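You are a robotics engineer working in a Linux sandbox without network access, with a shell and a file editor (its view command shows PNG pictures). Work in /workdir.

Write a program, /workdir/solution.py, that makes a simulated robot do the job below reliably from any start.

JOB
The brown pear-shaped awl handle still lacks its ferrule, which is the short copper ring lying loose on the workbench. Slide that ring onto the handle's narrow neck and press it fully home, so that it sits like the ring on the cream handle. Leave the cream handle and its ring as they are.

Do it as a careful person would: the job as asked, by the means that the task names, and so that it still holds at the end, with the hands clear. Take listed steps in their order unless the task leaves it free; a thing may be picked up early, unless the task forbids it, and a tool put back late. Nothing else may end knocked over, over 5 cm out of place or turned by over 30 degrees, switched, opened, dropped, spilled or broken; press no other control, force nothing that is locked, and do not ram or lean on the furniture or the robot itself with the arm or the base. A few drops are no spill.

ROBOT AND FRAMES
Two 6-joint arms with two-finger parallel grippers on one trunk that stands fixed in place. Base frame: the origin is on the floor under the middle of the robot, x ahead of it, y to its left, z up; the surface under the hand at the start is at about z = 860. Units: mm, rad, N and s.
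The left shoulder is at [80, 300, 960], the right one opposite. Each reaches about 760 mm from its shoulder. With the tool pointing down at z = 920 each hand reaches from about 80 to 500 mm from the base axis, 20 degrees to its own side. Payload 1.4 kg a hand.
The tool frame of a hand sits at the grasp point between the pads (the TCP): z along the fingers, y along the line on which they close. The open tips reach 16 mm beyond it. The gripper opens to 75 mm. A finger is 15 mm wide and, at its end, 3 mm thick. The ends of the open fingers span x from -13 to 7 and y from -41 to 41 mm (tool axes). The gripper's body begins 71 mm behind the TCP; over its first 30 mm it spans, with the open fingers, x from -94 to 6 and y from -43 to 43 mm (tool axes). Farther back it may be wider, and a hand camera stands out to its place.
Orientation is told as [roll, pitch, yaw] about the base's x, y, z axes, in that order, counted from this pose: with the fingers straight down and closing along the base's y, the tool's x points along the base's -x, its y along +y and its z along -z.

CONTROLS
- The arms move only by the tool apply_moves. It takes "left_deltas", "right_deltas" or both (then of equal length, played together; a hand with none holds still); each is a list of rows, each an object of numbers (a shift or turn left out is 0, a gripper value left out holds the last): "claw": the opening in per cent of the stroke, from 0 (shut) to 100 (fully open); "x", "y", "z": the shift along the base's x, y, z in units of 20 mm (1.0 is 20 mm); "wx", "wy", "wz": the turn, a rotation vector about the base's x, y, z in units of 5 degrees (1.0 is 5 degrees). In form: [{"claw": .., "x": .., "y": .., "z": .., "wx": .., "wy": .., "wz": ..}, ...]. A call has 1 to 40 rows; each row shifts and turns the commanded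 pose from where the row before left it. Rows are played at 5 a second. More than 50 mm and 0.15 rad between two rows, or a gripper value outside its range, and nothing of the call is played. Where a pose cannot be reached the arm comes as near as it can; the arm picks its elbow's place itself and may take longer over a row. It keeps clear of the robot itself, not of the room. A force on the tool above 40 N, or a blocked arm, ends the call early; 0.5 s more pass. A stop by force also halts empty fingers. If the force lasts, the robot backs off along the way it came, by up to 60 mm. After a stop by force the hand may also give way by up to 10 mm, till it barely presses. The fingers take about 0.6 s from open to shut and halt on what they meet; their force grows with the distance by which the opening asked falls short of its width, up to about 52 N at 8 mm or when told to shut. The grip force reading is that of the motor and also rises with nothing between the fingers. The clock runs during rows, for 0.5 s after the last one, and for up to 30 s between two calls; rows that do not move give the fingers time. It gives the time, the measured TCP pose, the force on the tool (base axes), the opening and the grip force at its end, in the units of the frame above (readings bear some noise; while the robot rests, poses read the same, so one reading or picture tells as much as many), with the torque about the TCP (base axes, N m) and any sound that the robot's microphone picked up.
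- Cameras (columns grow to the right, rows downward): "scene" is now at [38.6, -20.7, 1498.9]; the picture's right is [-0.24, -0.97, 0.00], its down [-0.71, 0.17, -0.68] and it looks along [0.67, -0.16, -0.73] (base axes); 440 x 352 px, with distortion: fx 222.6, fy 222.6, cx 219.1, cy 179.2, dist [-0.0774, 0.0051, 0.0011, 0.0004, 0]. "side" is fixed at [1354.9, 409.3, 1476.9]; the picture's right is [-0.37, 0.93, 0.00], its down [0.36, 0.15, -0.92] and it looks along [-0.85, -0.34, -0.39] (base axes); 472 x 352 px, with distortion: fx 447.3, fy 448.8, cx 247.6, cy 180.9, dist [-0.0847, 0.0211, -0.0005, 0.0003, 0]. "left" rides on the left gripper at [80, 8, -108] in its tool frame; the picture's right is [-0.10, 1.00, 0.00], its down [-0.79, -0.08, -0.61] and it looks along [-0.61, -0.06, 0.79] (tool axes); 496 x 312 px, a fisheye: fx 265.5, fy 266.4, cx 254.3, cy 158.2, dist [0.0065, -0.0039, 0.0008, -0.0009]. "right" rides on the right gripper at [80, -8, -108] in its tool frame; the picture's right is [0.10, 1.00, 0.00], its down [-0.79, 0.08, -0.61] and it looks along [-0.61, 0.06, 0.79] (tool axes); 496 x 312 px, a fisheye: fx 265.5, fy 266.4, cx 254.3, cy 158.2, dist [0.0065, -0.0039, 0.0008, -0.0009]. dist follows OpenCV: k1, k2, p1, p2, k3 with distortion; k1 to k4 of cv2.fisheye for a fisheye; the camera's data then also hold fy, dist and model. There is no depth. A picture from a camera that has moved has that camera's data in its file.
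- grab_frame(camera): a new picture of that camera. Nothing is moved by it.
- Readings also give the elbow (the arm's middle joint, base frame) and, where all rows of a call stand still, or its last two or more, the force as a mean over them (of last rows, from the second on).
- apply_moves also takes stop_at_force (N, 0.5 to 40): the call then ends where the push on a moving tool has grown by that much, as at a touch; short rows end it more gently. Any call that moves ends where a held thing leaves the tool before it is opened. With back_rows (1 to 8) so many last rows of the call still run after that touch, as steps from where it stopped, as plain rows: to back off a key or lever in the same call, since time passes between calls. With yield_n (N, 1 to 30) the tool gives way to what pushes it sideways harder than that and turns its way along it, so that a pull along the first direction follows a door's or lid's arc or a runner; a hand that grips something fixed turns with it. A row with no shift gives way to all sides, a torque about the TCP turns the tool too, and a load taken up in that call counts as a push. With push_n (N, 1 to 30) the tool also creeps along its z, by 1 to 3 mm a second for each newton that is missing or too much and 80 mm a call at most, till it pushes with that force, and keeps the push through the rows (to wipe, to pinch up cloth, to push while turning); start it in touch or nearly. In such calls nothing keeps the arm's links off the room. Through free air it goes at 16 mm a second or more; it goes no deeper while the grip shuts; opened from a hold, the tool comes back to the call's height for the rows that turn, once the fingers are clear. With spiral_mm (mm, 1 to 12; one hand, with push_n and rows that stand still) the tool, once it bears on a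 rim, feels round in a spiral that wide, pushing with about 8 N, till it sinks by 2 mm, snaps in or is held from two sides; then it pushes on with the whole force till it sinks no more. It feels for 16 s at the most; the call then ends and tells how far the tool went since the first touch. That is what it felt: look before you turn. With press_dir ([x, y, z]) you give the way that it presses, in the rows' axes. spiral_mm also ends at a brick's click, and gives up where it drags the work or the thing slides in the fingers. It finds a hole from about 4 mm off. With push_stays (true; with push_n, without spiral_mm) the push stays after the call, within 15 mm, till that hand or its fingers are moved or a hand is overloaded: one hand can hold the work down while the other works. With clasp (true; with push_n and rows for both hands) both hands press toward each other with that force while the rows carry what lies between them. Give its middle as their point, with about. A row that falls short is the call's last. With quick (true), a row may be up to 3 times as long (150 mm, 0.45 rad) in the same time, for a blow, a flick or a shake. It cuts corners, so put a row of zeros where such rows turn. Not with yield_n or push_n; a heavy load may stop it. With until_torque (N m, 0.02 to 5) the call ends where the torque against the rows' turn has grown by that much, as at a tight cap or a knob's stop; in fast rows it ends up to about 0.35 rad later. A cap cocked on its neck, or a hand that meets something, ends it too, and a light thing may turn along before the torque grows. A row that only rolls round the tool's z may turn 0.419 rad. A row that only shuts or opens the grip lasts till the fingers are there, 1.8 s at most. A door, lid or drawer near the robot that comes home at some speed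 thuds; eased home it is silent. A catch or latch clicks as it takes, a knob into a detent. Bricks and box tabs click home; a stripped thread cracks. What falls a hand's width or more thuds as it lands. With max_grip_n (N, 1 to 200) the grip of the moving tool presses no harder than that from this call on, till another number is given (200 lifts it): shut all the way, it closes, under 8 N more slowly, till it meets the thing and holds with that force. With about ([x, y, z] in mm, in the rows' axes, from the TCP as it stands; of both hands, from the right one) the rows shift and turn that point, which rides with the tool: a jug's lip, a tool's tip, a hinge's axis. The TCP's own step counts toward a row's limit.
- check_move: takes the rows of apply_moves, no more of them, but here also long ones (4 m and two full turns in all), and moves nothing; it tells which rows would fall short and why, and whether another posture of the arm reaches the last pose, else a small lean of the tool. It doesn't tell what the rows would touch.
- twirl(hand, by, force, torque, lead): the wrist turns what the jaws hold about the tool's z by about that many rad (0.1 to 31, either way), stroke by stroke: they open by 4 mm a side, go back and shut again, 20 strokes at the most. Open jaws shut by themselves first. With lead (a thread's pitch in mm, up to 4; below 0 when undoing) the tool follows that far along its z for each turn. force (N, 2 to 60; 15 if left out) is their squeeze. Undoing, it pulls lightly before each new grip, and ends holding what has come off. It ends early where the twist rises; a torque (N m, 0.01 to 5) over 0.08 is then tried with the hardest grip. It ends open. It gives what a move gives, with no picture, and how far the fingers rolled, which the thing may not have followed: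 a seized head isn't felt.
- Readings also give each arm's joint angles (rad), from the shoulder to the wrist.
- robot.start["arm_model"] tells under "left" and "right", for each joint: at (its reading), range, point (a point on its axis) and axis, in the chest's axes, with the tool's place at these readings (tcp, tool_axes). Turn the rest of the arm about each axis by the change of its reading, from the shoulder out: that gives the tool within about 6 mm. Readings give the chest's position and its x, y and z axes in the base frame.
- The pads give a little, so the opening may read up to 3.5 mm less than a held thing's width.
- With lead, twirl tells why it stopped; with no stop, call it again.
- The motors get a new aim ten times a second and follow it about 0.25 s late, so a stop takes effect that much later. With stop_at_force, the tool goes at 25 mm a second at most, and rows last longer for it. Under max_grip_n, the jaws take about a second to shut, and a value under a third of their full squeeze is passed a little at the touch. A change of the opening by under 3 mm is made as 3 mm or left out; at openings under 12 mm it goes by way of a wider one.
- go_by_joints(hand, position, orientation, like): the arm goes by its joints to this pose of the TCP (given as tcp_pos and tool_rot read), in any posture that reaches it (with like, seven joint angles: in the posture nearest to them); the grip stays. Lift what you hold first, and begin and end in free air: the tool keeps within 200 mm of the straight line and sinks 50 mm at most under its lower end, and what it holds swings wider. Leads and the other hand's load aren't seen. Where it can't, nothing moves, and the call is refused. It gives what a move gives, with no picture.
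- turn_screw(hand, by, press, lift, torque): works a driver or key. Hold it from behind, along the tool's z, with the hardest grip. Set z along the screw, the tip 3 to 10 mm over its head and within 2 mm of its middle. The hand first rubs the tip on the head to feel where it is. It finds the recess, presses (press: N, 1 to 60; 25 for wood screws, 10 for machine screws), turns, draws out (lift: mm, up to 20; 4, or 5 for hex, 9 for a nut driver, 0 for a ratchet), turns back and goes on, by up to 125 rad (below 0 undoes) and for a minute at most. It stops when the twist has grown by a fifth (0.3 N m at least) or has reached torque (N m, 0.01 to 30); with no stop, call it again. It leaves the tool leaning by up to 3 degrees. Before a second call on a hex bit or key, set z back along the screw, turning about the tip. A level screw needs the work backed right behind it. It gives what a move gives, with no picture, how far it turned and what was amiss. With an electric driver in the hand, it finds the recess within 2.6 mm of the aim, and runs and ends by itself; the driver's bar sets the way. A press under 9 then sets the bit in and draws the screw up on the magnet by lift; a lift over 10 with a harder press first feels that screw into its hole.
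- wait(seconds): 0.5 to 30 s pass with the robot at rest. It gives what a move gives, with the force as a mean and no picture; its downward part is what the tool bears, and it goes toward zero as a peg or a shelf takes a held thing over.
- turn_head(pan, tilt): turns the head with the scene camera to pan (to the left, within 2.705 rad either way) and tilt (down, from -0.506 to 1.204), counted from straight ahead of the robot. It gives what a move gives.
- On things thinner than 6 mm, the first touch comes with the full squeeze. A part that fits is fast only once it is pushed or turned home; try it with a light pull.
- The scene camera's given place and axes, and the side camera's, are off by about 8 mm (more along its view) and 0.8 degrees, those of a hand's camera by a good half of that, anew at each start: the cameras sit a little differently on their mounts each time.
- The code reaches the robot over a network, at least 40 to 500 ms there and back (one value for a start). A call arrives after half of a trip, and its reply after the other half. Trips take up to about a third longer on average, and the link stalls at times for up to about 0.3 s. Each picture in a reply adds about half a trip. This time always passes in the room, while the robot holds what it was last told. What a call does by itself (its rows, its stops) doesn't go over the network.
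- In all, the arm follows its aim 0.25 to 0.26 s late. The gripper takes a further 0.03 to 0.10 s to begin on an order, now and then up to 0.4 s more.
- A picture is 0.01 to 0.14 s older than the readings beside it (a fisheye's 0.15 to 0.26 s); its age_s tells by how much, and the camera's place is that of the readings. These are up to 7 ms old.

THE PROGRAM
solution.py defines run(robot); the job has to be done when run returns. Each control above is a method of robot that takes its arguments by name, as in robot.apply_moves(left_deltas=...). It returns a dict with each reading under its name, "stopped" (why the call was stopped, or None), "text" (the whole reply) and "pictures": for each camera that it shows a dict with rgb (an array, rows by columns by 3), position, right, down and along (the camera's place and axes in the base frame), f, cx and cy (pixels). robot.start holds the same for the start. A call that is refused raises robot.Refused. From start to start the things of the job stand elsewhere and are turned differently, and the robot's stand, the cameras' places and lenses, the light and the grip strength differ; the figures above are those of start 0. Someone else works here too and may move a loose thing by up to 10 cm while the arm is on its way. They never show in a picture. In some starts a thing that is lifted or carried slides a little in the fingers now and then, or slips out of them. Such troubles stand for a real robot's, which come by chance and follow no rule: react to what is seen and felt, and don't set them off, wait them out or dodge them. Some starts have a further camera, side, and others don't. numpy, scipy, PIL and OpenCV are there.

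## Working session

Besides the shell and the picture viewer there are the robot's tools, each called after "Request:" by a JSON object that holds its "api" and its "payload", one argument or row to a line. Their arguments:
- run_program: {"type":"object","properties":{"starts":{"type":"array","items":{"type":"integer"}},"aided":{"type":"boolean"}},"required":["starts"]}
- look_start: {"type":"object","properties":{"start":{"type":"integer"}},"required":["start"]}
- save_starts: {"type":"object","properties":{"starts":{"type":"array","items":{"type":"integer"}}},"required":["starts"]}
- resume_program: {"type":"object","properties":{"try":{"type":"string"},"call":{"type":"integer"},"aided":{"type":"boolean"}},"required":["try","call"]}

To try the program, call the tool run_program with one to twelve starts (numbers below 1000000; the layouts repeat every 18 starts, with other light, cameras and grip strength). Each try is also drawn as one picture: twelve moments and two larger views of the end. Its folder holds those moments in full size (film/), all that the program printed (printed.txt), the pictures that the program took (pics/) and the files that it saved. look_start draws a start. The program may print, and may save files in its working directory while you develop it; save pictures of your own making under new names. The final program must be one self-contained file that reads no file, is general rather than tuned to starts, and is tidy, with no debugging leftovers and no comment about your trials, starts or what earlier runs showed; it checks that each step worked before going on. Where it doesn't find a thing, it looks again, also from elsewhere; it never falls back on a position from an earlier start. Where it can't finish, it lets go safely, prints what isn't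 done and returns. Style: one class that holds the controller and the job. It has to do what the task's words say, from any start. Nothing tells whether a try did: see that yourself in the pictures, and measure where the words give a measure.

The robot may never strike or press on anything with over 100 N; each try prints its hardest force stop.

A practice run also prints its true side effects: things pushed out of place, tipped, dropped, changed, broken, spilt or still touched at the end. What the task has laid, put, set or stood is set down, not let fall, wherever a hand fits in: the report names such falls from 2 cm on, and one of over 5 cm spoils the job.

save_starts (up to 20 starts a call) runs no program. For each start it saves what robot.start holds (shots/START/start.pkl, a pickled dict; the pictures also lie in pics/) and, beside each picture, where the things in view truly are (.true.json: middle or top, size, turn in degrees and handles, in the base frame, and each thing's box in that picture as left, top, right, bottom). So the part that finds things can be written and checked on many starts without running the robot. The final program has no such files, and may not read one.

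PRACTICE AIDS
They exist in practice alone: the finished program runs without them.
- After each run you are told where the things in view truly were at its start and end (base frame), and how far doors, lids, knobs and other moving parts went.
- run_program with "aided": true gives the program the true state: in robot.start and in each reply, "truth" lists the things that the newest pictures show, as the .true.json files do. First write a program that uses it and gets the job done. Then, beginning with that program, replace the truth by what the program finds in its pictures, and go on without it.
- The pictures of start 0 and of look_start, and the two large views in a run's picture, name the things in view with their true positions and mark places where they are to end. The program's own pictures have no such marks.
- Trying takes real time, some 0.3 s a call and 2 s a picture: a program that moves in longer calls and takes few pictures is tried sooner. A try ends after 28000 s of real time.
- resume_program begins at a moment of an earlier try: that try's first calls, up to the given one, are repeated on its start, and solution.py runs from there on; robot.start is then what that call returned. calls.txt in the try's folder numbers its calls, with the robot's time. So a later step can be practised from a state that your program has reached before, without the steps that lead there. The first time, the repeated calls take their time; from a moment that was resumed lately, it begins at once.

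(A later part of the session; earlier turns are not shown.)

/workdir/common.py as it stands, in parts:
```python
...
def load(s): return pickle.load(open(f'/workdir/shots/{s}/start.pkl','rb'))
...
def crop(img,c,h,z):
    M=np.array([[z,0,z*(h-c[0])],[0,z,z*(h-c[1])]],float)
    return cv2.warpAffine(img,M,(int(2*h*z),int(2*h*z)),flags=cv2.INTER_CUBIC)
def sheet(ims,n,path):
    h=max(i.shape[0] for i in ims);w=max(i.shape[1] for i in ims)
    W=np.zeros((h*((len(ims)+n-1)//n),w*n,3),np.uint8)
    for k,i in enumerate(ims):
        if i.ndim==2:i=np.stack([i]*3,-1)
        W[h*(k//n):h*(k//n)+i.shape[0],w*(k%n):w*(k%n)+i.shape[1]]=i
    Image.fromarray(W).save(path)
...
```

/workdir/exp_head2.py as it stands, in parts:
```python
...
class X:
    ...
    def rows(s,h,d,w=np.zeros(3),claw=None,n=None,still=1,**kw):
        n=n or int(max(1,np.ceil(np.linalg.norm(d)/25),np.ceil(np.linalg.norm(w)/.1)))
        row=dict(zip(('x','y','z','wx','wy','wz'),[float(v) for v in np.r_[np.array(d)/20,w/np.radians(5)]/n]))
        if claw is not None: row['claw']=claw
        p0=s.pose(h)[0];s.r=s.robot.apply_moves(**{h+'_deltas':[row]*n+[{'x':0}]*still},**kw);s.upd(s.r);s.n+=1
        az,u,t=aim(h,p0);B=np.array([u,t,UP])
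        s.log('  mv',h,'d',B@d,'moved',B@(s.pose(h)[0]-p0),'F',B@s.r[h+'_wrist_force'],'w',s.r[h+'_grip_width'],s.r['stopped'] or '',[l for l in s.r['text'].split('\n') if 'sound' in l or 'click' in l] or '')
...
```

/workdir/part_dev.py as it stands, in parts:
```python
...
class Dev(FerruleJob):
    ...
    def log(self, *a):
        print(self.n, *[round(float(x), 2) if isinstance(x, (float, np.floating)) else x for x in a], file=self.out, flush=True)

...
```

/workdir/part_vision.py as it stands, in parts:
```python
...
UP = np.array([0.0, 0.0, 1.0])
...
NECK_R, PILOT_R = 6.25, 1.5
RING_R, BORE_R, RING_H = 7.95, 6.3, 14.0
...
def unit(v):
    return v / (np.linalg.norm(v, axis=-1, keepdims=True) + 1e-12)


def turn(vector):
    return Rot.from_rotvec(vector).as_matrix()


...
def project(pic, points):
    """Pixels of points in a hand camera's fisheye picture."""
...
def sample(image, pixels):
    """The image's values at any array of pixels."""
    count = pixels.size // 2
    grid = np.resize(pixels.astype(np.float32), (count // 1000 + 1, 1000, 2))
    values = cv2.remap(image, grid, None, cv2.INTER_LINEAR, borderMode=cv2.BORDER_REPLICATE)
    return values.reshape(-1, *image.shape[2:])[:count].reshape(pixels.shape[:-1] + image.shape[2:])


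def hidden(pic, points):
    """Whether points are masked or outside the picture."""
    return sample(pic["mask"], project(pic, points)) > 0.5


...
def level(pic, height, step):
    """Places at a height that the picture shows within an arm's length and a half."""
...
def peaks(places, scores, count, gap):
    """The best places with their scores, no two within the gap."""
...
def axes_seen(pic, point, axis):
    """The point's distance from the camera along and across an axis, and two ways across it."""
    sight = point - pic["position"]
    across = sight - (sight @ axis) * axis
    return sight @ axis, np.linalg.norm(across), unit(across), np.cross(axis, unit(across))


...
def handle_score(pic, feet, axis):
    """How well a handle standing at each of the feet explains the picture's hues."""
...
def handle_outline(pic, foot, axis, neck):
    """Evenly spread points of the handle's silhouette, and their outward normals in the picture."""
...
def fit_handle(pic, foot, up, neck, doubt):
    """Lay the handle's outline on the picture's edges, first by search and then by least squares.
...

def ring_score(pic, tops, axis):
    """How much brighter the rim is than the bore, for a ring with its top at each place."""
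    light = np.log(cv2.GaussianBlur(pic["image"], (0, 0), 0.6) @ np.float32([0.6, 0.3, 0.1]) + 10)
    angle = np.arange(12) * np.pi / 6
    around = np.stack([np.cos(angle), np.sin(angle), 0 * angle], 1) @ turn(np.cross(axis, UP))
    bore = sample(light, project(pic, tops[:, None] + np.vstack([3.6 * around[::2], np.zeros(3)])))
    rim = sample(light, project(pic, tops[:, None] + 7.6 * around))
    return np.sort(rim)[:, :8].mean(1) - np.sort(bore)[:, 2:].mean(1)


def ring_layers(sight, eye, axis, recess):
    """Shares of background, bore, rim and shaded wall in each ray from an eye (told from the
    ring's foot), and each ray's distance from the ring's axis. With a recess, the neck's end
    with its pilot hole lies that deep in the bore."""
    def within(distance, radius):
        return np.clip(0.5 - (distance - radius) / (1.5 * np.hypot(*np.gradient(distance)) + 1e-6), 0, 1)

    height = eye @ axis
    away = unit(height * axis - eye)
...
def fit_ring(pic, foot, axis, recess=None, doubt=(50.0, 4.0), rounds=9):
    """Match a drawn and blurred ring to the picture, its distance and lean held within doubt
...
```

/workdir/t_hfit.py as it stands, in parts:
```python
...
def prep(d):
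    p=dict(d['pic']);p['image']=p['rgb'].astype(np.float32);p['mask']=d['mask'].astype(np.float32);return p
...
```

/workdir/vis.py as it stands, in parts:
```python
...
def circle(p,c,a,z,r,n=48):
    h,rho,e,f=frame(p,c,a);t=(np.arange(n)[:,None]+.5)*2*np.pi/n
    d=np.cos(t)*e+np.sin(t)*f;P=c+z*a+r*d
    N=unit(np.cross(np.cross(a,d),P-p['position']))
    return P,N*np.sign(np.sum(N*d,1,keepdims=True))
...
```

```bash
cd /workdir && for s in 45 38 52 40 48; do echo "--- $s"; grep -E "^[0-9]+ (righting|at |dragged|pushed|righted|deeper)" runs/027_start$s/log.txt | sed -E 's/(dragged|pushed)(.*) true.*/\1\2/; s/^[0-9]+ //; s/ +/ /g; s/\[[0-9. -]*90[01]\.\]//' | tr '\n' '|' | sed 's/|at/\nat/g' | cut -c1-200; echo; done
```

```text
--- 45
righting [-2.4 -2.4 2.6]
at [-3.4 -0. 5.1] true [-5.4 0.5 4. ]  0 10|dragged [ 6.5 -0.6 2.2] |pushed [ 6.7 -0.3 1.8] |righted [-1.3 0.7 0.8] 10 5 true [0. 0. 0.]  4 3
at [-3.7 1. 3.7] true [-6.2 1. 2. ]  0 8|dragged [8.7 0.8 2.6] |pushed [9. 2.1 1.9] |righted [-2.5 0.8 0.7] 8 6 true [-1.3 -0.4 0. ]  4 3
at [-6.6 -1. 4.9] true [-8.5 -1.2 3. ]  0 12
at [-5.1 0.2 2.2] true [-8.1 -0.4 1. ]  0 12|dragged [ 5.6 -0.5 2.3] |pushed [ 5.4 -0.3 0.8] |righted [0.3 0. 0.6] 12 4 true [ 2.2 -0. 0. ]  3 2
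at [-3.7 -0.1 4.3] true [-5.8 -0.4 3. ]  0 10|dragged [ 8. -0. 2.8] |pushed [ 9.4 -0.1 2.2] |righted [-1.1 0.6 0.8] 10 7 true [1.3 0.4 0. ]  5 2
at [-2.4 0.1 3.1] true [-4.5 0.1 2. ]  0 7|dragged [ 4. 0.5 -1.1] |pushed [ 1.6 0.4 -4.1] |righted [ 0.8 0.3 -11. ] 7 4 true [ 1.3 0.4 -11. ]  2 5|

--- 38
righting [-0.8 0.7 0.5]
at [-3.2 -0.7 4.5] true [-3.5 -0.8 3. ]  0 10|dragged [ 6.4 -0. 2.7] |pushed [7.1 0.5 2.2] |righted [-0.6 -0.6 1.2] 10 5 true [1.3 0.6 0. ]  5 3
at [-3.3 -0.2 4.9] true [-4.5 -0.4 3. ]  0 8|dragged [ 5.9 0.9 -0.4] |pushed [ 4.6 0.7 -1.5] |righted [ -3.4 -1.2 -15.6] 8 6 true [ 0.9 -0.4 -11. ]  2 5|

--- 52
righting [-0.6 1.4 -0.5]
at [-3.5 -0.7 5. ] true [-2.7 -0.8 3. ]  0 11|dragged [6.9 0.1 2. ] |pushed [7.4 0.7 1.3] |righted [-1. -0.6 0.8] 10 5 true [ 2.7 0.8 -1. ]  4 2
at [-2.4 -0.5 5. ] true [-2.2 0.1 4. ]  0 9|dragged [ 4.8 -0.7 -0.7] |pushed [ 0.2 -2. -3.4] |righted [ -0.9 -0.4 -10.7] 8 6 true [ 0.9 -0.5 -11. ]  2 5|

--- 40
righting [-0.8 -1.7 3. ]
at [-5.1 0. 2.2] true [-11.2 -0.5 5. ]  0 10|dragged [ 4.9 0.7 -1.3] |pushed [ 4.3 -0.1 -2.4] |righted [ 3.2 0.7 -3.2] 10 5 true [0. 0. 0.]  0 3|deeper [ 3. 0.6 -2.7] true [-0.9 0.4 0. ]  0 3
at [-3.3 1.5 2.5] true [-8.5 0.5 5. ]  0 9|dragged [ 5.7 1.3 -2.1] |pushed [ 5.6 1.8 -2.8] |righted [ 2.1 0.4 -2.3] 8 6 true [-0.9 0.4 0. ]  1 2
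at [-3.7 0.8 4.1] true [-9.8 0. 6. ]  0 13|dragged [ 3.2 0.3 -2.4] |pushed [ 4. -0.1 -3.3] |righted [ 3.3 -0.1 -11. ] 12 4 true [-0.5 1.3 -8. ]  1 4|

--- 48
righting [ 0.1 0.4 -0.2]
at [-4.2 0.2 4.6] true [-9.2 0.3 6. ]  0 12|dragged [ 4.1 -0.1 -1.6] |pushed [ 2.8 -0.4 -3.1] |righted [ 2.9 0.1 -2.1] 10 5 true [-1. 0.2 0. ]  0 1
at [-3. -0.7 3.8] true [-8.2 0. 6. ]  0 10|dragged [ 6.4 0.3 -2.4] |pushed [ 2.6 -0.1 -6.4] |righted [ 1.8 -0.7 -9.9] 8 6 true [-1.2 -0.7 -8. ]  2 2|
```

```bash
cd /workdir && cat > t_find.py <<'E'
from t_hfit import *
from common import crop,sheet
from multiprocessing import Pool
def rad(P): return np.minimum(np.linalg.norm((P-[60,300,0])[...,:2],axis=-1),np.linalg.norm((P-[60,-300,0])[...,:2],axis=-1))
def one(f):
    out=[]
    D=pickle.load(open(f,'rb'))
    for d in [x for x in D if x['tag'].startswith('survey') and x['n'] not in (3,12)][:]:
        if 'ring' not in d['T']: continue
        p=prep(d);T=d['T']['ring']+7*UP
        C=level(p,874,.7);C=C[~hidden(p,C)&(rad(C)<710)]
        for c,sc in peaks(C,ring_score(p,C,UP),6,30):
            a,b,q,_=fit_ring(p,c-14*UP,UP,rounds=6)
            ang=np.degrees(np.arccos(unit(c-p['position'])@unit(T-p['position'])))
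            out.append(dict(f=f,n=d['n'],cam=d['cam'],c=c,sc=sc,a=a,b=b,q=q,ang=ang,T=T,pic=d['pic'],mask=d['mask']))
    return out
if __name__=='__main__':
    with Pool(2) as P: R=sum(P.map(one,sorted(glob.glob(sys.argv[1]))),[])
    pickle.dump(R,open('cands.pkl','wb'));print(len(R))
E
time OMP_NUM_THREADS=1 python3 t_find.py 'runs/027_*/data.pkl'; python3 - <<'E'
import pickle,numpy as np,cv2
from part_vision import project
from common import crop,sheet
R=pickle.load(open('cands.pkl','rb'))
def im(r):
    i=crop(r['pic']['rgb'],project(r['pic'],r['a']+7*r['b']),15,3.3)
    cv2.putText(i,'%.2f %.2f'%(r['sc'],r['q']),(1,10),0,.36,(255,255,255));cv2.putText(i,'%d %s%s'%(r['a'][2]-860,r['f'][14:16],r['cam'][0]),(1,96),0,.36,(0,255,255));return i
near=[r for r in R if r['ang']<7]; far=[r for r in R if r['ang']>=7]
near.sort(key=lambda r:-r['sc']);far.sort(key=lambda r:-r['sc'])
print(len(near),len(far))
ims=[im(r) for r in near[:90]]
ims+= [np.zeros_like(ims[0])]*(-len(ims)%15)+[im(r) for r in far[:45]]
sheet(ims,15,'pics/c.png')
E
```

```text
432
68 364
real	0m23.979s
user	0m38.440s
sys	0m3.849s
```

View /workdir/pics/c.png

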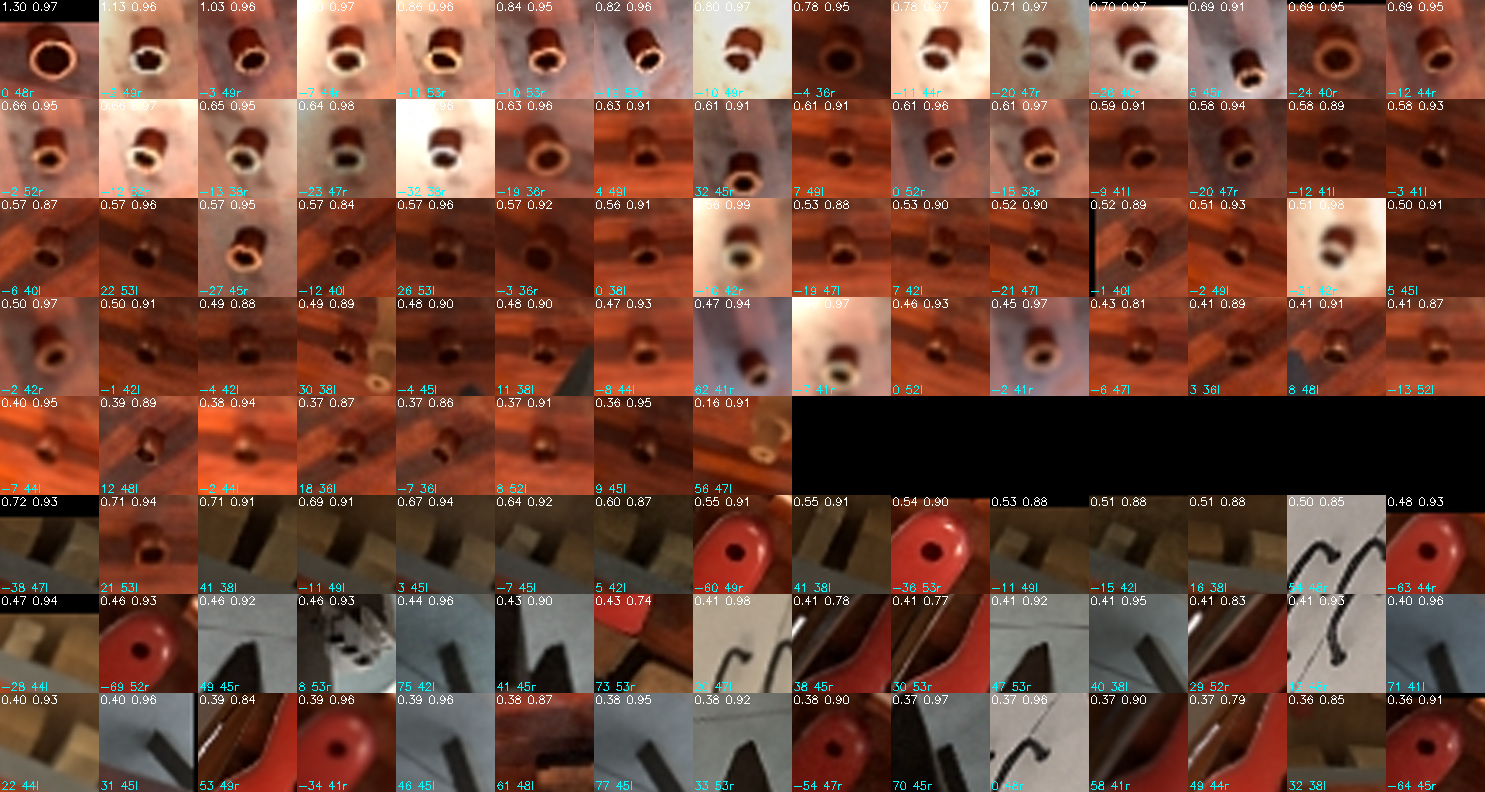

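```bash
cd /workdir && cat > t_r45.py <<'E'
from t_hfit import *
from common import crop,sheet
def draw(p,foot,axis,z=4,h=30):
    c=project(p,foot+7*axis);im=crop(p['rgb'],c,h,z).copy()
    a=np.arange(24)[:,None]*np.pi/12;u,v=axes_seen(p,foot,axis)[2:]
    for zz,r in((0,RING_R),(14,RING_R),(14,BORE_R)):
        for q in (project(p,foot+zz*axis+r*(np.cos(a)*u+np.sin(a)*v))-c+h)*z: cv2.circle(im,tuple(np.round(q).astype(int)),1,(0,255,255),-1)
    return im
if __name__=='__main__':
    D=pickle.load(open('runs/027_start45/data.pkl','rb'));ims=[]
    for d in [x for x in D if x['tag'].startswith('take_ring')][:6]:
        ims.append(draw(prep(d),*d['fits'][0][1:3]))
    sheet(ims,6,'pics/c.png')
E
python3 t_r45.py
```

```text
(no output)
```

View /workdir/pics/c.png

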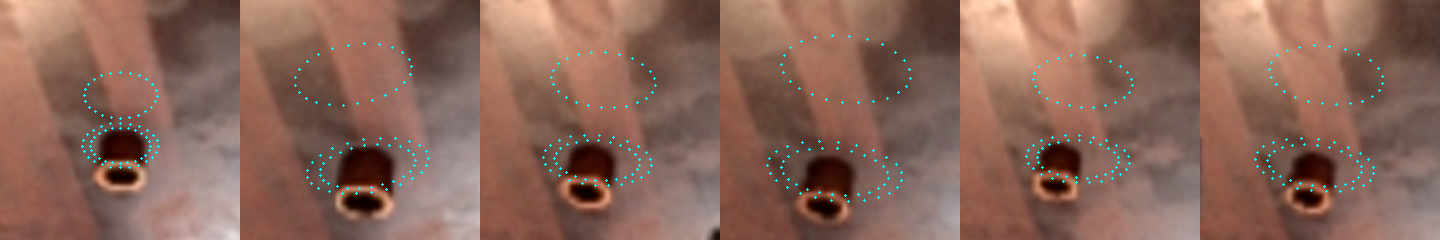

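```bash
cd /workdir && cat > t_feat.py <<'E'
from t_hfit import *
R=pickle.load(open('cands.pkl','rb'));rows=[]
for r in R:
    p=prep(r);c=r['c'];img=cv2.GaussianBlur(p['image'],(0,0),.6)+10
    away,side=axes_seen(p,c,UP)[2:];a=np.arange(12)[:,None]*np.pi/6;ar=np.cos(a)*away+np.sin(a)*side
    g=lambda P:np.log(sample(img,project(p,P)))
    bore=g(c+2.5*ar).mean(0);rim=g(c+7.6*ar).mean(0);wall=g(c-7.95*away-9*UP+np.array([-4,0,4.])[:,None]*side).mean(0)
    out=g(c-5*UP+17*ar)
    ok=r['ang']<7 and r['sc']>.3 and r['a'][2]<890 or (r['f'][14:16]=='53' and r['sc']>.7)
    rows.append([ok,r['sc'],r['q'],bore[0]-bore[1],wall[0]-wall[1],wall[0]-wall[2],rim[1]-wall[1],(rim[1]-rim[0])-(wall[1]-wall[0]),(out[:,0]-out[:,1]).mean(),out[:,1].std(),r['a'][2]-860])
A=np.array(rows,float);np.set_printoptions(precision=2)
print('sc q boreRG wallRG wallRB rim-wall rimyellow outRG outstd z')
T=A[A[:,0]>0,1:];F=A[(A[:,0]==0)&(A[:,1]>.25),1:]
print(len(T),len(F))
for X in (T,F): print(np.percentile(X,[0,5,50,95,100],axis=0))
print(F[(F[:,2]>.3)&(F[:,3]>.35)])
E
python3 t_feat.py
```

```text
sc q boreRG wallRG wallRB rim-wall rimyellow outRG outstd z
65 139
[[  0.36   0.81   0.35   0.21   0.23  -0.48  -0.09   0.05   0.1  -33.  ]
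 [  0.37   0.87   0.48   0.66   1.     0.26   0.13   0.17   0.14 -24.66]
 [  0.57   0.94   1.04   1.08   1.66   0.76   0.38   0.74   0.2   -4.35]
 [  0.89   0.97   1.21   1.24   1.98   1.6    0.86   0.89   0.31  17.03]
 [  1.3    0.99   1.36   1.4    2.07   2.01   0.98   0.94   0.41  26.18]]
[[  0.25   0.68  -0.06  -0.11  -0.17  -1.64  -0.3   -0.1    0.11 -69.14]
 [  0.25   0.79   0.02  -0.07  -0.08  -0.75  -0.2   -0.05   0.15 -39.98]
 [  0.32   0.93   0.17   0.11   0.25  -0.26  -0.01   0.12   0.26  25.48]
 [  0.55   0.98   1.43   0.89   1.32   0.34   0.18   0.94   0.53  71.74]
 [  0.72   0.98   1.71   1.19   1.92   0.81   0.38   1.     0.82  84.54]]
[[  0.31   0.88   0.6    0.5    0.72  -0.52  -0.1    0.6    0.32  73.1 ]
 [  0.3    0.81   0.36   0.53   0.76  -0.04   0.16   0.41   0.32  15.75]
 [  0.33   0.87   1.48   0.95   1.16   0.3   -0.14   0.94   0.27  16.08]
 [  0.27   0.87   0.71   0.82   1.23   0.     0.14   0.83   0.21  32.12]
 [  0.36   0.85   0.38   0.37   0.88   0.26   0.12   0.32   0.2   32.32]
 [  0.51   0.88   0.42   0.37   0.89   0.29   0.11   0.25   0.25  16.17]
 [  0.31   0.87   0.41   0.35   0.89   0.04   0.07   0.26   0.26  42.24]
 [  0.71   0.91   0.41   0.43   0.9    0.81   0.18   0.23   0.32  41.08]
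 [  0.55   0.91   0.47   0.38   0.87   0.5    0.12   0.25   0.28  41.24]
 [  0.49   0.89   1.12   1.19   1.92   0.58   0.38   0.84   0.34  30.38]
 [  0.33   0.9    0.47   0.36   0.85   0.1    0.04   0.26   0.33  26.13]
 [  0.25   0.77   0.78   0.65   0.93  -0.18  -0.05   0.75   0.34  30.86]
 [  0.31   0.84   0.49   0.43   0.61  -0.51  -0.07   0.54   0.38  61.3 ]
 [  0.27   0.87   1.12   0.68   1.09  -0.3   -0.16   0.79   0.27  23.7 ]
 [  0.25   0.92   0.89   0.82   1.23  -0.1    0.11   0.79   0.24  45.38]
 [  0.39   0.96   1.47   0.84   1.01  -0.2   -0.23   0.95   0.16 -34.54]
 [  0.37   0.9    0.7    0.78   1.16   0.04   0.18   0.71   0.27  58.85]
 [  0.25   0.95   0.37   0.49   0.84   0.1    0.13   0.43   0.45  62.11]
 [  0.31   0.93   1.43   0.87   1.11  -0.06  -0.26   0.97   0.21 -58.08]
 [  0.3    0.86   0.83   0.86   1.39   0.02   0.13   0.78   0.38  57.33]
 [  0.48   0.93   1.53   0.86   1.04  -0.07  -0.21   0.94   0.26 -63.53]
 [  0.37   0.79   0.85   0.81   1.32   0.03   0.11   0.79   0.23  49.19]
 [  0.61   0.91   1.18   0.39   0.51  -0.26  -0.     0.35   0.41  32.49]
 [  0.41   0.78   0.61   0.8    1.17   0.24   0.18   0.73   0.28  38.55]
 [  0.36   0.91   1.37   0.97   1.13   0.22  -0.11   0.91   0.29 -64.69]
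 [  0.34   0.73   0.43   0.76   1.19   0.17   0.38   0.56   0.44  61.91]
 [  0.38   0.9    1.43   0.93   1.12  -0.04  -0.22   0.99   0.27 -54.92]
 [  0.29   0.82   0.81   0.9    1.35   0.03   0.11   0.91   0.21  63.21]
 [  0.26   0.83   0.48   0.36   0.48  -0.32  -0.01   0.36   0.21   6.35]
 [  0.26   0.68   0.45   0.45   0.57  -0.57  -0.07   0.54   0.39  53.24]
 [  0.38   0.87   0.64   0.48   0.62  -0.38  -0.09   0.57   0.45  61.63]
 [  0.55   0.91   1.6    0.93   1.17   0.01  -0.21   1.     0.3  -60.04]
 [  0.39   0.84   0.87   0.84   1.37  -0.08   0.07   0.89   0.3   53.65]
 [  0.69   0.91   0.47   0.39   0.94   0.33   0.14   0.24   0.22 -11.71]
 [  0.53   0.88   0.43   0.35   0.88   0.17   0.11   0.25   0.17 -11.97]
 [  0.46   0.93   1.43   0.89   1.1   -0.08  -0.21   0.94   0.24 -69.14]
 [  0.41   0.83   0.8    0.74   1.14   0.04   0.1    0.71   0.2   29.19]
 [  0.27   0.8    0.57   0.62   1.02   0.01   0.15   0.54   0.47  48.03]
 [  0.26   0.79   0.6    0.65   0.97   0.4    0.2    0.57   0.45   4.04]
 [  0.35   0.83   0.97   0.9    1.39  -0.05   0.14   0.79   0.39  19.46]
 [  0.54   0.9    1.71   0.8    0.95  -0.27  -0.3    0.94   0.2  -36.82]
 [  0.43   0.74   0.62   0.87   1.5   -0.05   0.37   0.66   0.42  73.78]
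 [  0.41   0.77   0.84   0.86   1.42   0.14   0.16   0.78   0.27  30.34]]
```

```bash
cd /workdir && python3 - <<'E'
s=open('part_vision.py').read()
a=s.index("def ring_score(");b=s.index("def ring_layers(")
s=s[:a]+'''def ring_score(pic, tops, axis):
    """How much brighter the rim is than the bore, for a ring with its top at each place; less
    where the wall below is not a darker red."""
    logs = np.log(cv2.GaussianBlur(pic["image"], (0, 0), 0.6) + 10)
    light = logs @ np.float32([0.6, 0.3, 0.1])
    angle = np.arange(12) * np.pi / 6
    around = np.stack([np.cos(angle), np.sin(angle), 0 * angle], 1) @ turn(np.cross(axis, UP))
    bore = sample(light, project(pic, tops[:, None] + np.vstack([3.6 * around[::2], np.zeros(3)])))
    rim = sample(light, project(pic, tops[:, None] + 7.6 * around))
    near = unit(np.cross(axis, np.cross(axis, tops - pic["position"])))
    wall = sample(logs, project(pic, tops + RING_R * near - 8 * axis))
    doubts = np.maximum(0.7 - wall[:, 0] + wall[:, 1], 0) + np.maximum(0.2 - rim.mean(1) + wall @ [0.6, 0.3, 0.1], 0)
    return np.sort(rim)[:, :8].mean(1) - np.sort(bore)[:, 2:].mean(1) - doubts


'''+s[b:]
open('part_vision.py','w').write(s)
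E
cat > t_find2.py <<'E'
from t_find import *
if __name__=='__main__':
    with Pool(2) as P: RR=P.map(one,sorted(glob.glob(sys.argv[1])))
    for R in RR:
        o=[]
        for n in sorted({r['n'] for r in R}):
            X=[r for r in R if r['n']==n]
            m=lambda r:r['sc']-max(0,.9-r['q'])-.01*max(0,abs(r['a'][2]-860)-30)
            t=[r for r in X if r['ang']<8];f=[r for r in X if r['ang']>=8]
            b=max(t,key=m) if t else None
            o.append('%s %s/%.2f'%(X[0]['cam'][0],'%.2f(z%d)'%(m(b),b['a'][2]-860) if t else '-',max(map(m,f))))
        if R: print(R[0]['f'][5:-9],*o,sep=' | ')
E
time OMP_NUM_THREADS=1 python3 t_find2.py 'runs/02[67]_*/data.pkl'; sed -i "s/not in (3,12)/not in (3,7,12)/" t_find.py;  OMP_NUM_THREADS=1 python3 t_find2.py 'runs/023_*/data.pkl'
```

```text
027_start36 | r 0.64(z-3)/0.02 | r 0.83(z-4)/0.03 | r 0.70(z-19)/0.07 | l 0.44(z3)/-0.04 | l 0.35(z23)/0.05 | l 0.37(z-7)/0.06
027_start38 | r 0.66(z-13)/-0.03 | r 0.61(z-32)/-0.00 | r 0.65(z-15)/0.30 | l 0.61(z0)/-0.07 | l 0.53(z11)/0.17 | l 0.52(z30)/0.38
027_start40 | r -/-0.08 | r 0.77(z-24)/0.05 | r 0.72(z-26)/0.01 | l 0.59(z-12)/0.15 | l 0.62(z-6)/0.11 | l 0.57(z-1)/0.06
027_start41 | r 0.46(z0)/0.02 | r 0.47(z-2)/0.04 | r 0.36(z-11)/-0.08 | l 0.66(z-9)/-0.01 | l 0.62(z-12)/-0.01 | l 0.62(z-3)/-0.02
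027_start42 | r 0.51(z-21)/-0.14 | r 0.58(z-10)/0.10 | r 0.54(z-2)/0.18 | l 0.52(z2)/0.10 | l 0.58(z7)/0.00 | l 0.54(z-1)/0.22
027_start44 | r 0.81(z-11)/-0.01 | r 0.94(z-7)/-0.03 | r 0.76(z-12)/0.21 | l 0.53(z-8)/0.02 | l 0.43(z-2)/-0.05 | l 0.45(z-7)/0.09
027_start45 | r 0.62(z-27)/-0.03 | r 0.54(z-28)/0.05 | r 0.59(z-23)/0.34 | l 0.52(z-4)/-0.03 | l 0.44(z5)/-0.09 | l 0.39(z9)/0.25
027_start47 | r 0.72(z-20)/-0.01 | r 0.66(z-23)/-0.05 | r 0.61(z-20)/0.17 | l 0.59(z-19)/-0.08 | l 0.40(z-6)/-0.04 | l 0.56(z-21)/0.32
027_start48 | r -/0.09 | r -/0.10 | r 1.44(z0)/-0.03 | l 0.34(z3)/0.10 | l 0.38(z12)/0.13 | l -/0.08
027_start49 | r 0.84(z-10)/-0.05 | r 1.18(z-2)/0.07 | r 1.11(z-3)/0.28 | l 0.71(z4)/0.08 | l 0.68(z7)/0.00 | l 0.56(z2)/0.39
027_start52 | r 0.68(z-12)/-0.01 | r 0.71(z-2)/-0.01 | r 0.65(z0)/0.18 | l 0.43(z-13)/0.01 | l 0.41(z8)/-0.04 | l 0.52(z0)/-0.06
027_start53 | r 0.91(z-11)/-0.13 | r 0.90(z-10)/0.23 | r 0.85(z-19)/0.22 | l 0.79(z21)/-0.01 | l 0.63(z26)/-0.08 | l 0.46(z22)/0.05
023_start19 | r 0.97(z13)/0.01 | l 0.45(z-19)/-0.02 | r 0.85(z1)/0.33
023_start21 | r 0.50(z-13)/0.07 | l 0.17(z-11)/-0.06 | r 0.51(z-8)/-0.02
023_start7 | r 1.17(z-24)/0.07 | l 0.72(z-8)/-0.06 | r 0.93(z-24)/0.08
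real	0m24.764s
user	0m40.828s
sys	0m3.672s
```

```bash
cd /workdir && cat > t_find3.py <<'E'
from t_find import *
def two(f):
    o=[]
    for d in [x for x in pickle.load(open(f,'rb')) if x['tag'].startswith('survey') and x['n'] not in (3,7,12)]:
        p=prep(d);T=d['T']['handle']-40*UP
        C=level(p,900,2.5)-40*UP;C=C[~hidden(p,C+30*UP)&(rad(C)<795)];X=[]
        for c,sc in peaks(C,handle_score(p,C,UP),5,40):
            a,b,q=fit_handle(p,c,UP,NECK_R,2.);r,g,bl=sample(p['image'],project(p,a+np.linspace(15,45,5)[:,None]*b)).mean(0)
            m=q-max(0,bl/(r+1)-.45)-.005*max(0,abs(a[2]-860)-30)
            X.append((m,np.linalg.norm((a-T)[:2])<70,rad(a),1-bl/r,sc))
        t=[x for x in X if x[1]];F=[x for x in X if not x[1]];b=max(F)
        o.append('%s %s/%.2f%s'%(d['cam'][0],'%.2f'%max(t)[0] if t else '-',b[0],'(r%d s%.2f %.2f)'%b[2:] if b[0]>.17 else ''))
    return f[5:-9]+' | '.join(['']+o)
if __name__=='__main__':
    with Pool(2) as P: print('\n'.join(P.map(two,sorted(glob.glob(sys.argv[1])))))
E
time OMP_NUM_THREADS=1 python3 t_find3.py 'runs/027_*/data.pkl'
```

```text
027_start36 | r 0.30/0.03 | r 0.25/0.07 | l 0.26/0.14 | l 0.28/0.17 | l 0.27/0.09
027_start38 | r 0.31/-0.18 | r 0.30/0.27(r795 s0.54 0.10) | l 0.20/-0.06 | l 0.24/-0.16 | l 0.27/-0.15
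027_start40 | r 0.22/0.19(r780 s0.48 0.06) | r 0.21/0.10 | l 0.29/0.20(r796 s0.49 0.06) | l 0.30/0.13 | l 0.30/0.08
027_start41 | r -/0.26(r623 s0.66 0.10) | r -/0.11 | l 0.24/0.19(r760 s0.50 0.04) | l 0.21/0.09 | l 0.27/0.09
027_start42 | r 0.24/0.25(r781 s0.56 0.09) | r 0.21/0.24(r792 s0.59 0.04) | l 0.22/0.22(r783 s0.52 0.03) | l 0.21/-0.01 | l 0.28/-0.21
027_start44 | r 0.23/-0.13 | r 0.30/0.22(r784 s0.47 0.10) | l 0.17/-0.04 | l 0.23/0.24(r679 s0.53 0.03) | l 0.16/0.13
027_start45 | r 0.24/0.00 | r 0.30/0.20(r750 s0.60 0.07) | l 0.26/-0.19 | l 0.26/-0.15 | l 0.29/-0.17
027_start47 | r 0.26/0.08 | r 0.26/0.30(r764 s0.59 0.11) | l 0.21/0.15 | l 0.22/-0.21 | l 0.27/-0.19
027_start48 | r 0.27/0.18(r793 s0.43 0.05) | r 0.24/0.14 | l 0.32/0.08 | l 0.33/-0.02 | l 0.31/-0.02
027_start49 | r 0.25/-0.17 | r 0.38/0.29(r787 s0.59 0.04) | l -/-0.08 | l 0.20/-0.10 | l 0.30/-0.13
027_start52 | r 0.35/0.21(r796 s0.47 0.07) | r 0.38/0.28(r719 s0.72 0.06) | l 0.26/-0.12 | l 0.22/-0.27 | l 0.20/0.09
027_start53 | r 0.40/-0.27 | r 0.49/0.26(r766 s0.57 0.09) | l -/0.14 | l -/0.12 | l -/0.07
real	0m8.484s
user	0m13.610s
sys	0m1.302s
```

```bash
cd /workdir && cat > t_find4.py <<'E'
from t_find import *
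def two(f):
    o=[]
    for d in [x for x in pickle.load(open(f,'rb')) if x['tag'].startswith('survey') and x['n'] not in (3,12)]:
        p=prep(d);T=d['T']['handle']-40*UP
        C=level(p,900,2.5)-40*UP;C=C[~hidden(p,C+30*UP)&(rad(C)<850)]
        for c,sc in peaks(C,handle_score(p,C,UP),6,40):
            a,b,q=fit_handle(p,c,UP,NECK_R,2.)
            o.append(dict(f=f,n=d['n'],cam=d['cam'],sc=sc,a=a,b=b,q=q,ok=np.linalg.norm((a-T)[:2])<70,r=rad(a),pic=d['pic'],mask=d['mask']))
    return o
if __name__=='__main__':
    with Pool(2) as P: R=sum(P.map(two,sorted(glob.glob('runs/027_*/data.pkl')+glob.glob('runs/023_*/data.pkl'))),[])
    pickle.dump(R,open('hc.pkl','wb'))
    def im(r):
        i=crop(r['pic']['rgb'],project(r['pic'],r['a']+40*r['b']),33,1.5).copy();p=prep(r);c=project(p,r['a']+40*r['b'])
        for q in (project(p,handle_outline(p,r['a'],r['b'],NECK_R)[0])[::3]-c+33)*1.5: cv2.circle(i,tuple(np.round(q).astype(int)),0,(0,255,255),-1)
        cv2.putText(i,'%.2f %.2f'%(r['sc'],r['q']),(1,10),0,.36,(255,255,255));cv2.putText(i,'%d %s%s'%(r['r'],r['f'][14:16],r['cam'][0]),(1,96),0,.36,(0,255,255));return i
    T=sorted([r for r in R if r['ok']],key=lambda r:r['q']);F=sorted([r for r in R if not r['ok']],key=lambda r:-r['q'])
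    print(len(T),len(F));sheet([im(r) for r in T[2:32]+F[:45]],15,'pics/c.png')
E
OMP_NUM_THREADS=1 python3 t_find4.py
```

```text
95 409
```

View /workdir/pics/c.png

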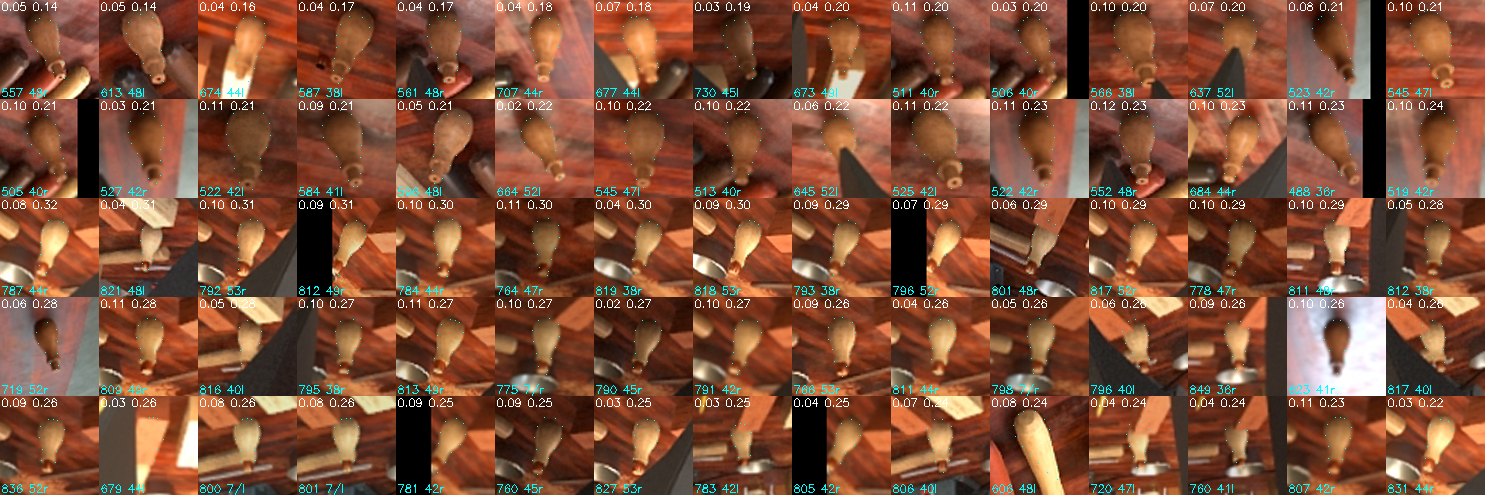

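```bash
cd /workdir && cat > t_feat2.py <<'E'
from t_hfit import *
R=pickle.load(open('hc.pkl','rb'));rows=[]
for r in R:
    if r['q']<.17: continue
    p=prep(r);a,b=r['a'],r['b'];img=p['image']+5
    away,side=axes_seen(p,a,b)[2:]
    P=(a+np.linspace(14,46,5)[:,None]*b)[:,None]+np.array([-6,0,6])[:,None]*side
    P=P.reshape(-1,3);P=P[~hidden(p,P)]
    if len(P)<3: continue
    body=np.log(np.median(sample(img,project(p,P)),0))
    neck=np.log(sample(img,project(p,a+72*b-5*away)))
    grey=np.log(np.median(img[4:-4,4:-4][p['mask'][4:-4,4:-4]>.5],0))
    fing=np.log(np.median(img[4:-4,150:-150][p['mask'][4:-4,150:-150]>.5],0))
    free=img[p['mask']<.5];red=free[free[:,0]>1.6*free[:,1]];bench=np.log(np.median(red,0))
    ok=r['ok'] or (r['f'][14:16] in('52','41') and r['r']<730 and r['cam']=='right')
    rows.append([ok,r['r'],body[0]-body[1],body[0]-body[2],body[0]-body[1]-(fing[0]-fing[1]),body[0]-body[1]-(bench[0]-bench[1]),body[1]-bench[1],body[1]-fing[1],neck[0]-neck[1]-body[0]+body[1]])
A=np.array(rows,float);np.set_printoptions(precision=2)
print('r RG RB RG-fing RG-bench G/bench G/fing neckred')
T=A[A[:,0]>0,1:];F=A[(A[:,0]==0)&(A[:,1]>755),1:];O=A[(A[:,0]==0)&(A[:,1]<=755),1:]
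for X in (T,F): print(len(X));print(np.percentile(X,[0,5,50,95,100],axis=0))
print(O)
E
python3 t_feat2.py
```

```text
r RG RB RG-fing RG-bench G/bench G/fing neckred
92
[[456.84   0.36   0.7    0.19  -0.4    0.08   0.21  -0.36]
 [482.72   0.4    0.8    0.26  -0.37   0.17   0.39  -0.09]
 [575.48   0.49   1.02   0.33  -0.26   0.47   0.67   0.05]
 [698.77   0.58   1.21   0.4   -0.14   0.67   0.94   0.12]
 [730.07   0.61   1.26   0.44  -0.11   0.79   0.98   0.14]]
47
[[760.43   0.08   0.24  -0.1   -0.7    0.26   0.61  -0.1 ]
 [764.69   0.12   0.46   0.    -0.63   0.76   1.06   0.31]
 [801.27   0.28   0.72   0.11  -0.46   1.08   1.26   0.48]
 [834.84   0.35   0.85   0.17  -0.38   1.24   1.49   0.66]
 [849.04   0.38   0.89   0.21  -0.37   1.3    1.59   0.71]]
[[329.18  -0.07  -0.02  -0.19  -0.78   1.01   1.15   0.01]
 [708.42   0.22   0.56   0.06  -0.53   1.42   1.37   0.53]
 [562.47   0.41   0.76   0.37  -0.29   0.19   0.27  -0.01]
 [653.72   0.25   0.75   0.13  -0.51   1.24   1.39  -0.08]
 [645.56   0.19   0.63   0.04  -0.59   1.34   1.52   0.04]
 [654.87   0.08   0.38  -0.12  -0.65   1.4    1.77   0.01]
 [319.85   0.     0.1   -0.1   -0.73   0.37   0.53  -0.04]
 [679.65   0.31   0.75   0.12  -0.45   0.75   0.94  -0.17]
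 [646.15   0.39   0.87   0.17  -0.37   0.87   1.12  -0.03]
 [750.33   0.38   0.87   0.2   -0.36   0.73   1.02   0.57]
 [683.31   0.23   0.6    0.12  -0.54   0.98   1.16  -0.04]
 [720.52   0.2    0.59   0.1   -0.57   1.1    1.28   0.54]
 [635.34   0.1    0.45   0.01  -0.67   1.32   1.44  -0.06]
 [606.21   0.14   0.51   0.06  -0.62   1.27   1.39  -0.11]
 [606.87   0.1    0.43   0.01  -0.66   1.32   1.45  -0.04]
 [616.07   0.1    0.41   0.01  -0.67   1.34   1.5    0.05]
 [712.82   0.39   0.8    0.18  -0.41   0.9    1.16   0.52]
 [754.06   0.02   0.23  -0.2   -0.8    1.33   1.79   0.18]
 [132.32   0.07   0.21   0.01  -0.66   0.17   0.08   0.  ]]
```

```bash
cd /workdir && for f in runs/027_*/log.txt; do echo -n "${f:14:2} "; grep -E "^[0-9]+ (recess|STOP)" $f | sed -E "s/ true.*//; s/^[0-9]+ //; s/ +/ /g; s/\{.*//" | tr '\n' '|' | cut -c1-190; echo -n " minq "; grep -E "^[0-9]+ handle \[" $f | sed -E 's/.*\] ([0-9.-]+) true.*/\1/' | sort -n | head -2 | tr '\n' ' '; echo -n " grip "; grep -E "gripped" $f | awk '{printf "%s ",$3}';  grep -E "lowered" $f | awk '$3>-3.5{printf "L%s ",$4}'; echo; done; grep -h "over " runs/027_*/log.txt | wc -l;  grep -h "press 26" runs/027_*/log.txt | tr '\n' ' '
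```

```text
36 recess [-0. 0.1 2.3] 0.92 1.63|STOP None ['heard: snap'] |recess [-3.5 -1.3 2.8] 0.92 0.77|
 minq 0.19 0.19  grip 19.5 19.5 L2.2 L-4.2 
38 recess [-0.5 -0.2 2.3] 0.98 1.33|STOP None ['heard: snap'] |recess [-0.8 -0.3 1.7] 0.98 0.51|
 minq 0.26 0.26  grip 19.3 20.2 L1.4 L-1.7 
40 recess [-0.4 -0.8 3.4] 0.94 1.41|STOP None ['heard: snap'] |recess [-0.8 -1. -0.3] 0.95 0.31|
 minq 0.18 0.18  grip 19.3 20.4 L-0.2 L-3.8 
41 recess [-2.3 -1.7 1.8] 0.96 0.78|STOP None ['heard: snap'] |recess [-2.6 -1.7 0.9] 0.98 0.26|
 minq 0.22 0.22  grip 19.6 19.8 L0.2 L-0.7 
42 recess [-0.5 -0.2 1.7] 0.97 1.57|STOP None ['heard: snap'] |recess [-2.3 -1.7 3. ] 0.98 0.46|
 minq 0.2 0.21  grip 19.9 20.2 L17.9 L-2.7 
44 recess [0.9 0.4 0.1] 0.97 1.33|STOP None ['heard: snap'] |recess [ 0.4 0.2 -1.5] 0.97 0.16|
 minq 0.18 0.18  grip 19.7 19.7 L13.3 L-0.7 
45 recess [0.4 0.3 0.2] 0.95 1.41|STOP None ['heard: snap'] |recess [-0.1 -0.1 -0.8] 0.96 0.32|
 minq 0.24 0.24  grip 19.6 19.8 L0.0 L2.8 
47 recess [0.9 0.5 0.2] 0.97 1.47|recess [1.6 0.9 0.4] 0.93 1.25|STOP stopped in row 8 (right hand): the arm was blocked (hand on something outside); the commanded pose is now the measured one 
 minq 0.17 0.21  grip 19.8 20.0 L1.1 L-1.9 
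48 recess [-0.6 -0.1 3.1] 0.87 1.91|STOP None ['heard: snap'] |recess [-2.9 -0.9 4.4] 0.92 0.96|
 minq 0.21 0.23  grip 20.6 19.2 L2.2 L-1.9 
49 recess [ 1.7 -1.8 0.3] 0.9 1.68|STOP None ['heard: snap'] |recess [ 0.7 -1.2 -0.1] 0.9 0.48|
 minq 0.24 0.25  grip 19.8 19.0 L0.2 L1.6 
52 recess [-0. -0. 0.5] 0.95 1.47|STOP None ['heard: snap'] |recess [ 0.2 0.1 -0.6] 0.96 0.35|
 minq 0.22 0.23  grip 20.1 20.1 L-0.2 L-2.0 
53 recess [ 0.7 0.4 -0.2] 0.94 1.22|STOP None ['heard: snap'] |recess [ 0.2 0.2 -0.1] 0.96 0.3|
 minq 0.28 0.29  grip 19.9 19.8 L-2.1 L2.6 
42
97 press 26 [ -5.   -0.1 -14.7] 101 press 26 [ -6.3  -0.1 -14.3] 116 press 26 [ -5.3  -0.6 -11.1] 195 press 26 [ -6.4   3.  -17.3] 334 press 26 [ -6.1   0.5 -16.2] 94 press 26 [ -5.4   1.2 -15.1] 178 press 26 [ -5.3  -0.7 -13.2] 105 press 26 [ -4.7  -0.4 -13.9] 107 press 26 [ -7.7   0.1 -12.8] 1013 press 26 [ -6.3  -1.8 -16.9] 101 press 26 [ -6.6   1.1 -16.1] 108 press 26 [ -6.3   1.  -15.2] 
```

```bash
cd /workdir && for s in 42 44; do grep -B2 -A9 -m1 "gripped" runs/027_start$s/log.txt | cut -c1-120; done; grep -A22 -m1 "press 3 " runs/027_start47/log.txt | grep -E "press|STOP|over" | sed -E 's/ true.*//' | cut -c1-230; grep -E "STOP" runs/027_start47/log.txt | cut -c100-300
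```

```text
52 handle [523.8  62.1 862.8] [-0.2  1. ] 0.25 true [527.  64. 900.] 0
52 miss [ 1.  -0.2 -0.5]
53 gripped 19.9
54    mv left [ 0.  0. 20.] err [-1.2  0.8 -3. ]  r 523 z 942 w 19.7
55    mv left [  50.1 -129.5    3. ] err [-0.  -2.2 -1.1] [ 0.   0.1 -0.1] r 587 z 942 w 18.4
56    mv left [-0.5  2.1 -9. ] err [5.6 0.9 8. ] [-0.2 -1.9  0.1] r 587 z 932 w 18.4
56 lowered -1.0 17.9
57    mv left [0. 0. 1.] err [0.1 0.2 0.3]  r 592 z 941 w 18.4
59    mv left [-77.6   1.8  63. ] err [0.4 0.7 0.9]  r 515 z 1005 w 74.6
60 handle [514.8 -74.9 868. ] [-3.1  4.1] 0.32 true [518. -75. 900.] 0
60 == end carry_handle True t 79.6
61    mv left [-193.8  237.4   74.1] err [-0.7  1.6 -0.9] [ 0.  -0.  -0.2] r 400 z 1080 w 74.6
51 handle [673.1 -13.2 860.1] [2.2 0.2] 0.19 true [675. -12. 900.] 0
51 miss [-0.5 -0.8 -0.9]
52 gripped 19.7
53    mv left [ 0.  0. 20.] err [-0.6  0.3 -6.9]  r 690 z 937 w 19.7
54    mv left [-118.5 -128.7    6.9] err [-1.2 -1.  -5.5] [ 0.1  0.6 -0. ] r 585 z 937 w 17.8
55    mv left [ 1.   1.2 -9. ] err [3.2 0.6 7.8] [ 0.  -1.4 -0. ] r 585 z 922 w 17.8
55 lowered -1.2 13.3
56    mv left [0. 0. 1.] err [ 0.3 -1.1  1.1]  r 589 z 931 w 17.8
58    mv left [-90.5   0.3  42.5] err [1.2 1.4 1.9]  r 498 z 975 w 74.5
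59 handle [516.4 -73.2 860.1] [1.1 0.6] 0.22 true [518. -75. 900.] 0
59 == end carry_handle True t 76.4
60    mv left [-4.9 -0.  12.3] err [ 0.5 -0.5  2.2]  r 495 z 990 w 74.5
102 press 3 [-0.4 -0.4 -1. ]
103 press 8 [-0.5 -0.7 -2.4]
104 press 13 [-1.6 -0.5 -4.4]
105 press 26 [ -4.7  -0.4 -13.9]
106 press 13 [-1.8 -0.8 -4.9]
107 press 5 [ 1.1 -0.5 -1.9]
108 press 0 [ 2.7 -0.3 -0.2]
113 over [ 2.3 -1.4 21.8]
115 over [-1.1 -1.1  8.1]
117 over [ 1.1 -0.4  4.5]
119 press 3 [-0.8 -0.6 -1.5]
120 press 8 [-0.9 -0.7 -2.6]
121 press 13 [-1.7 -0.9 -3.9]
ded pose is now the measured one ['heard: snap'] {'heard': 'snap'}
```

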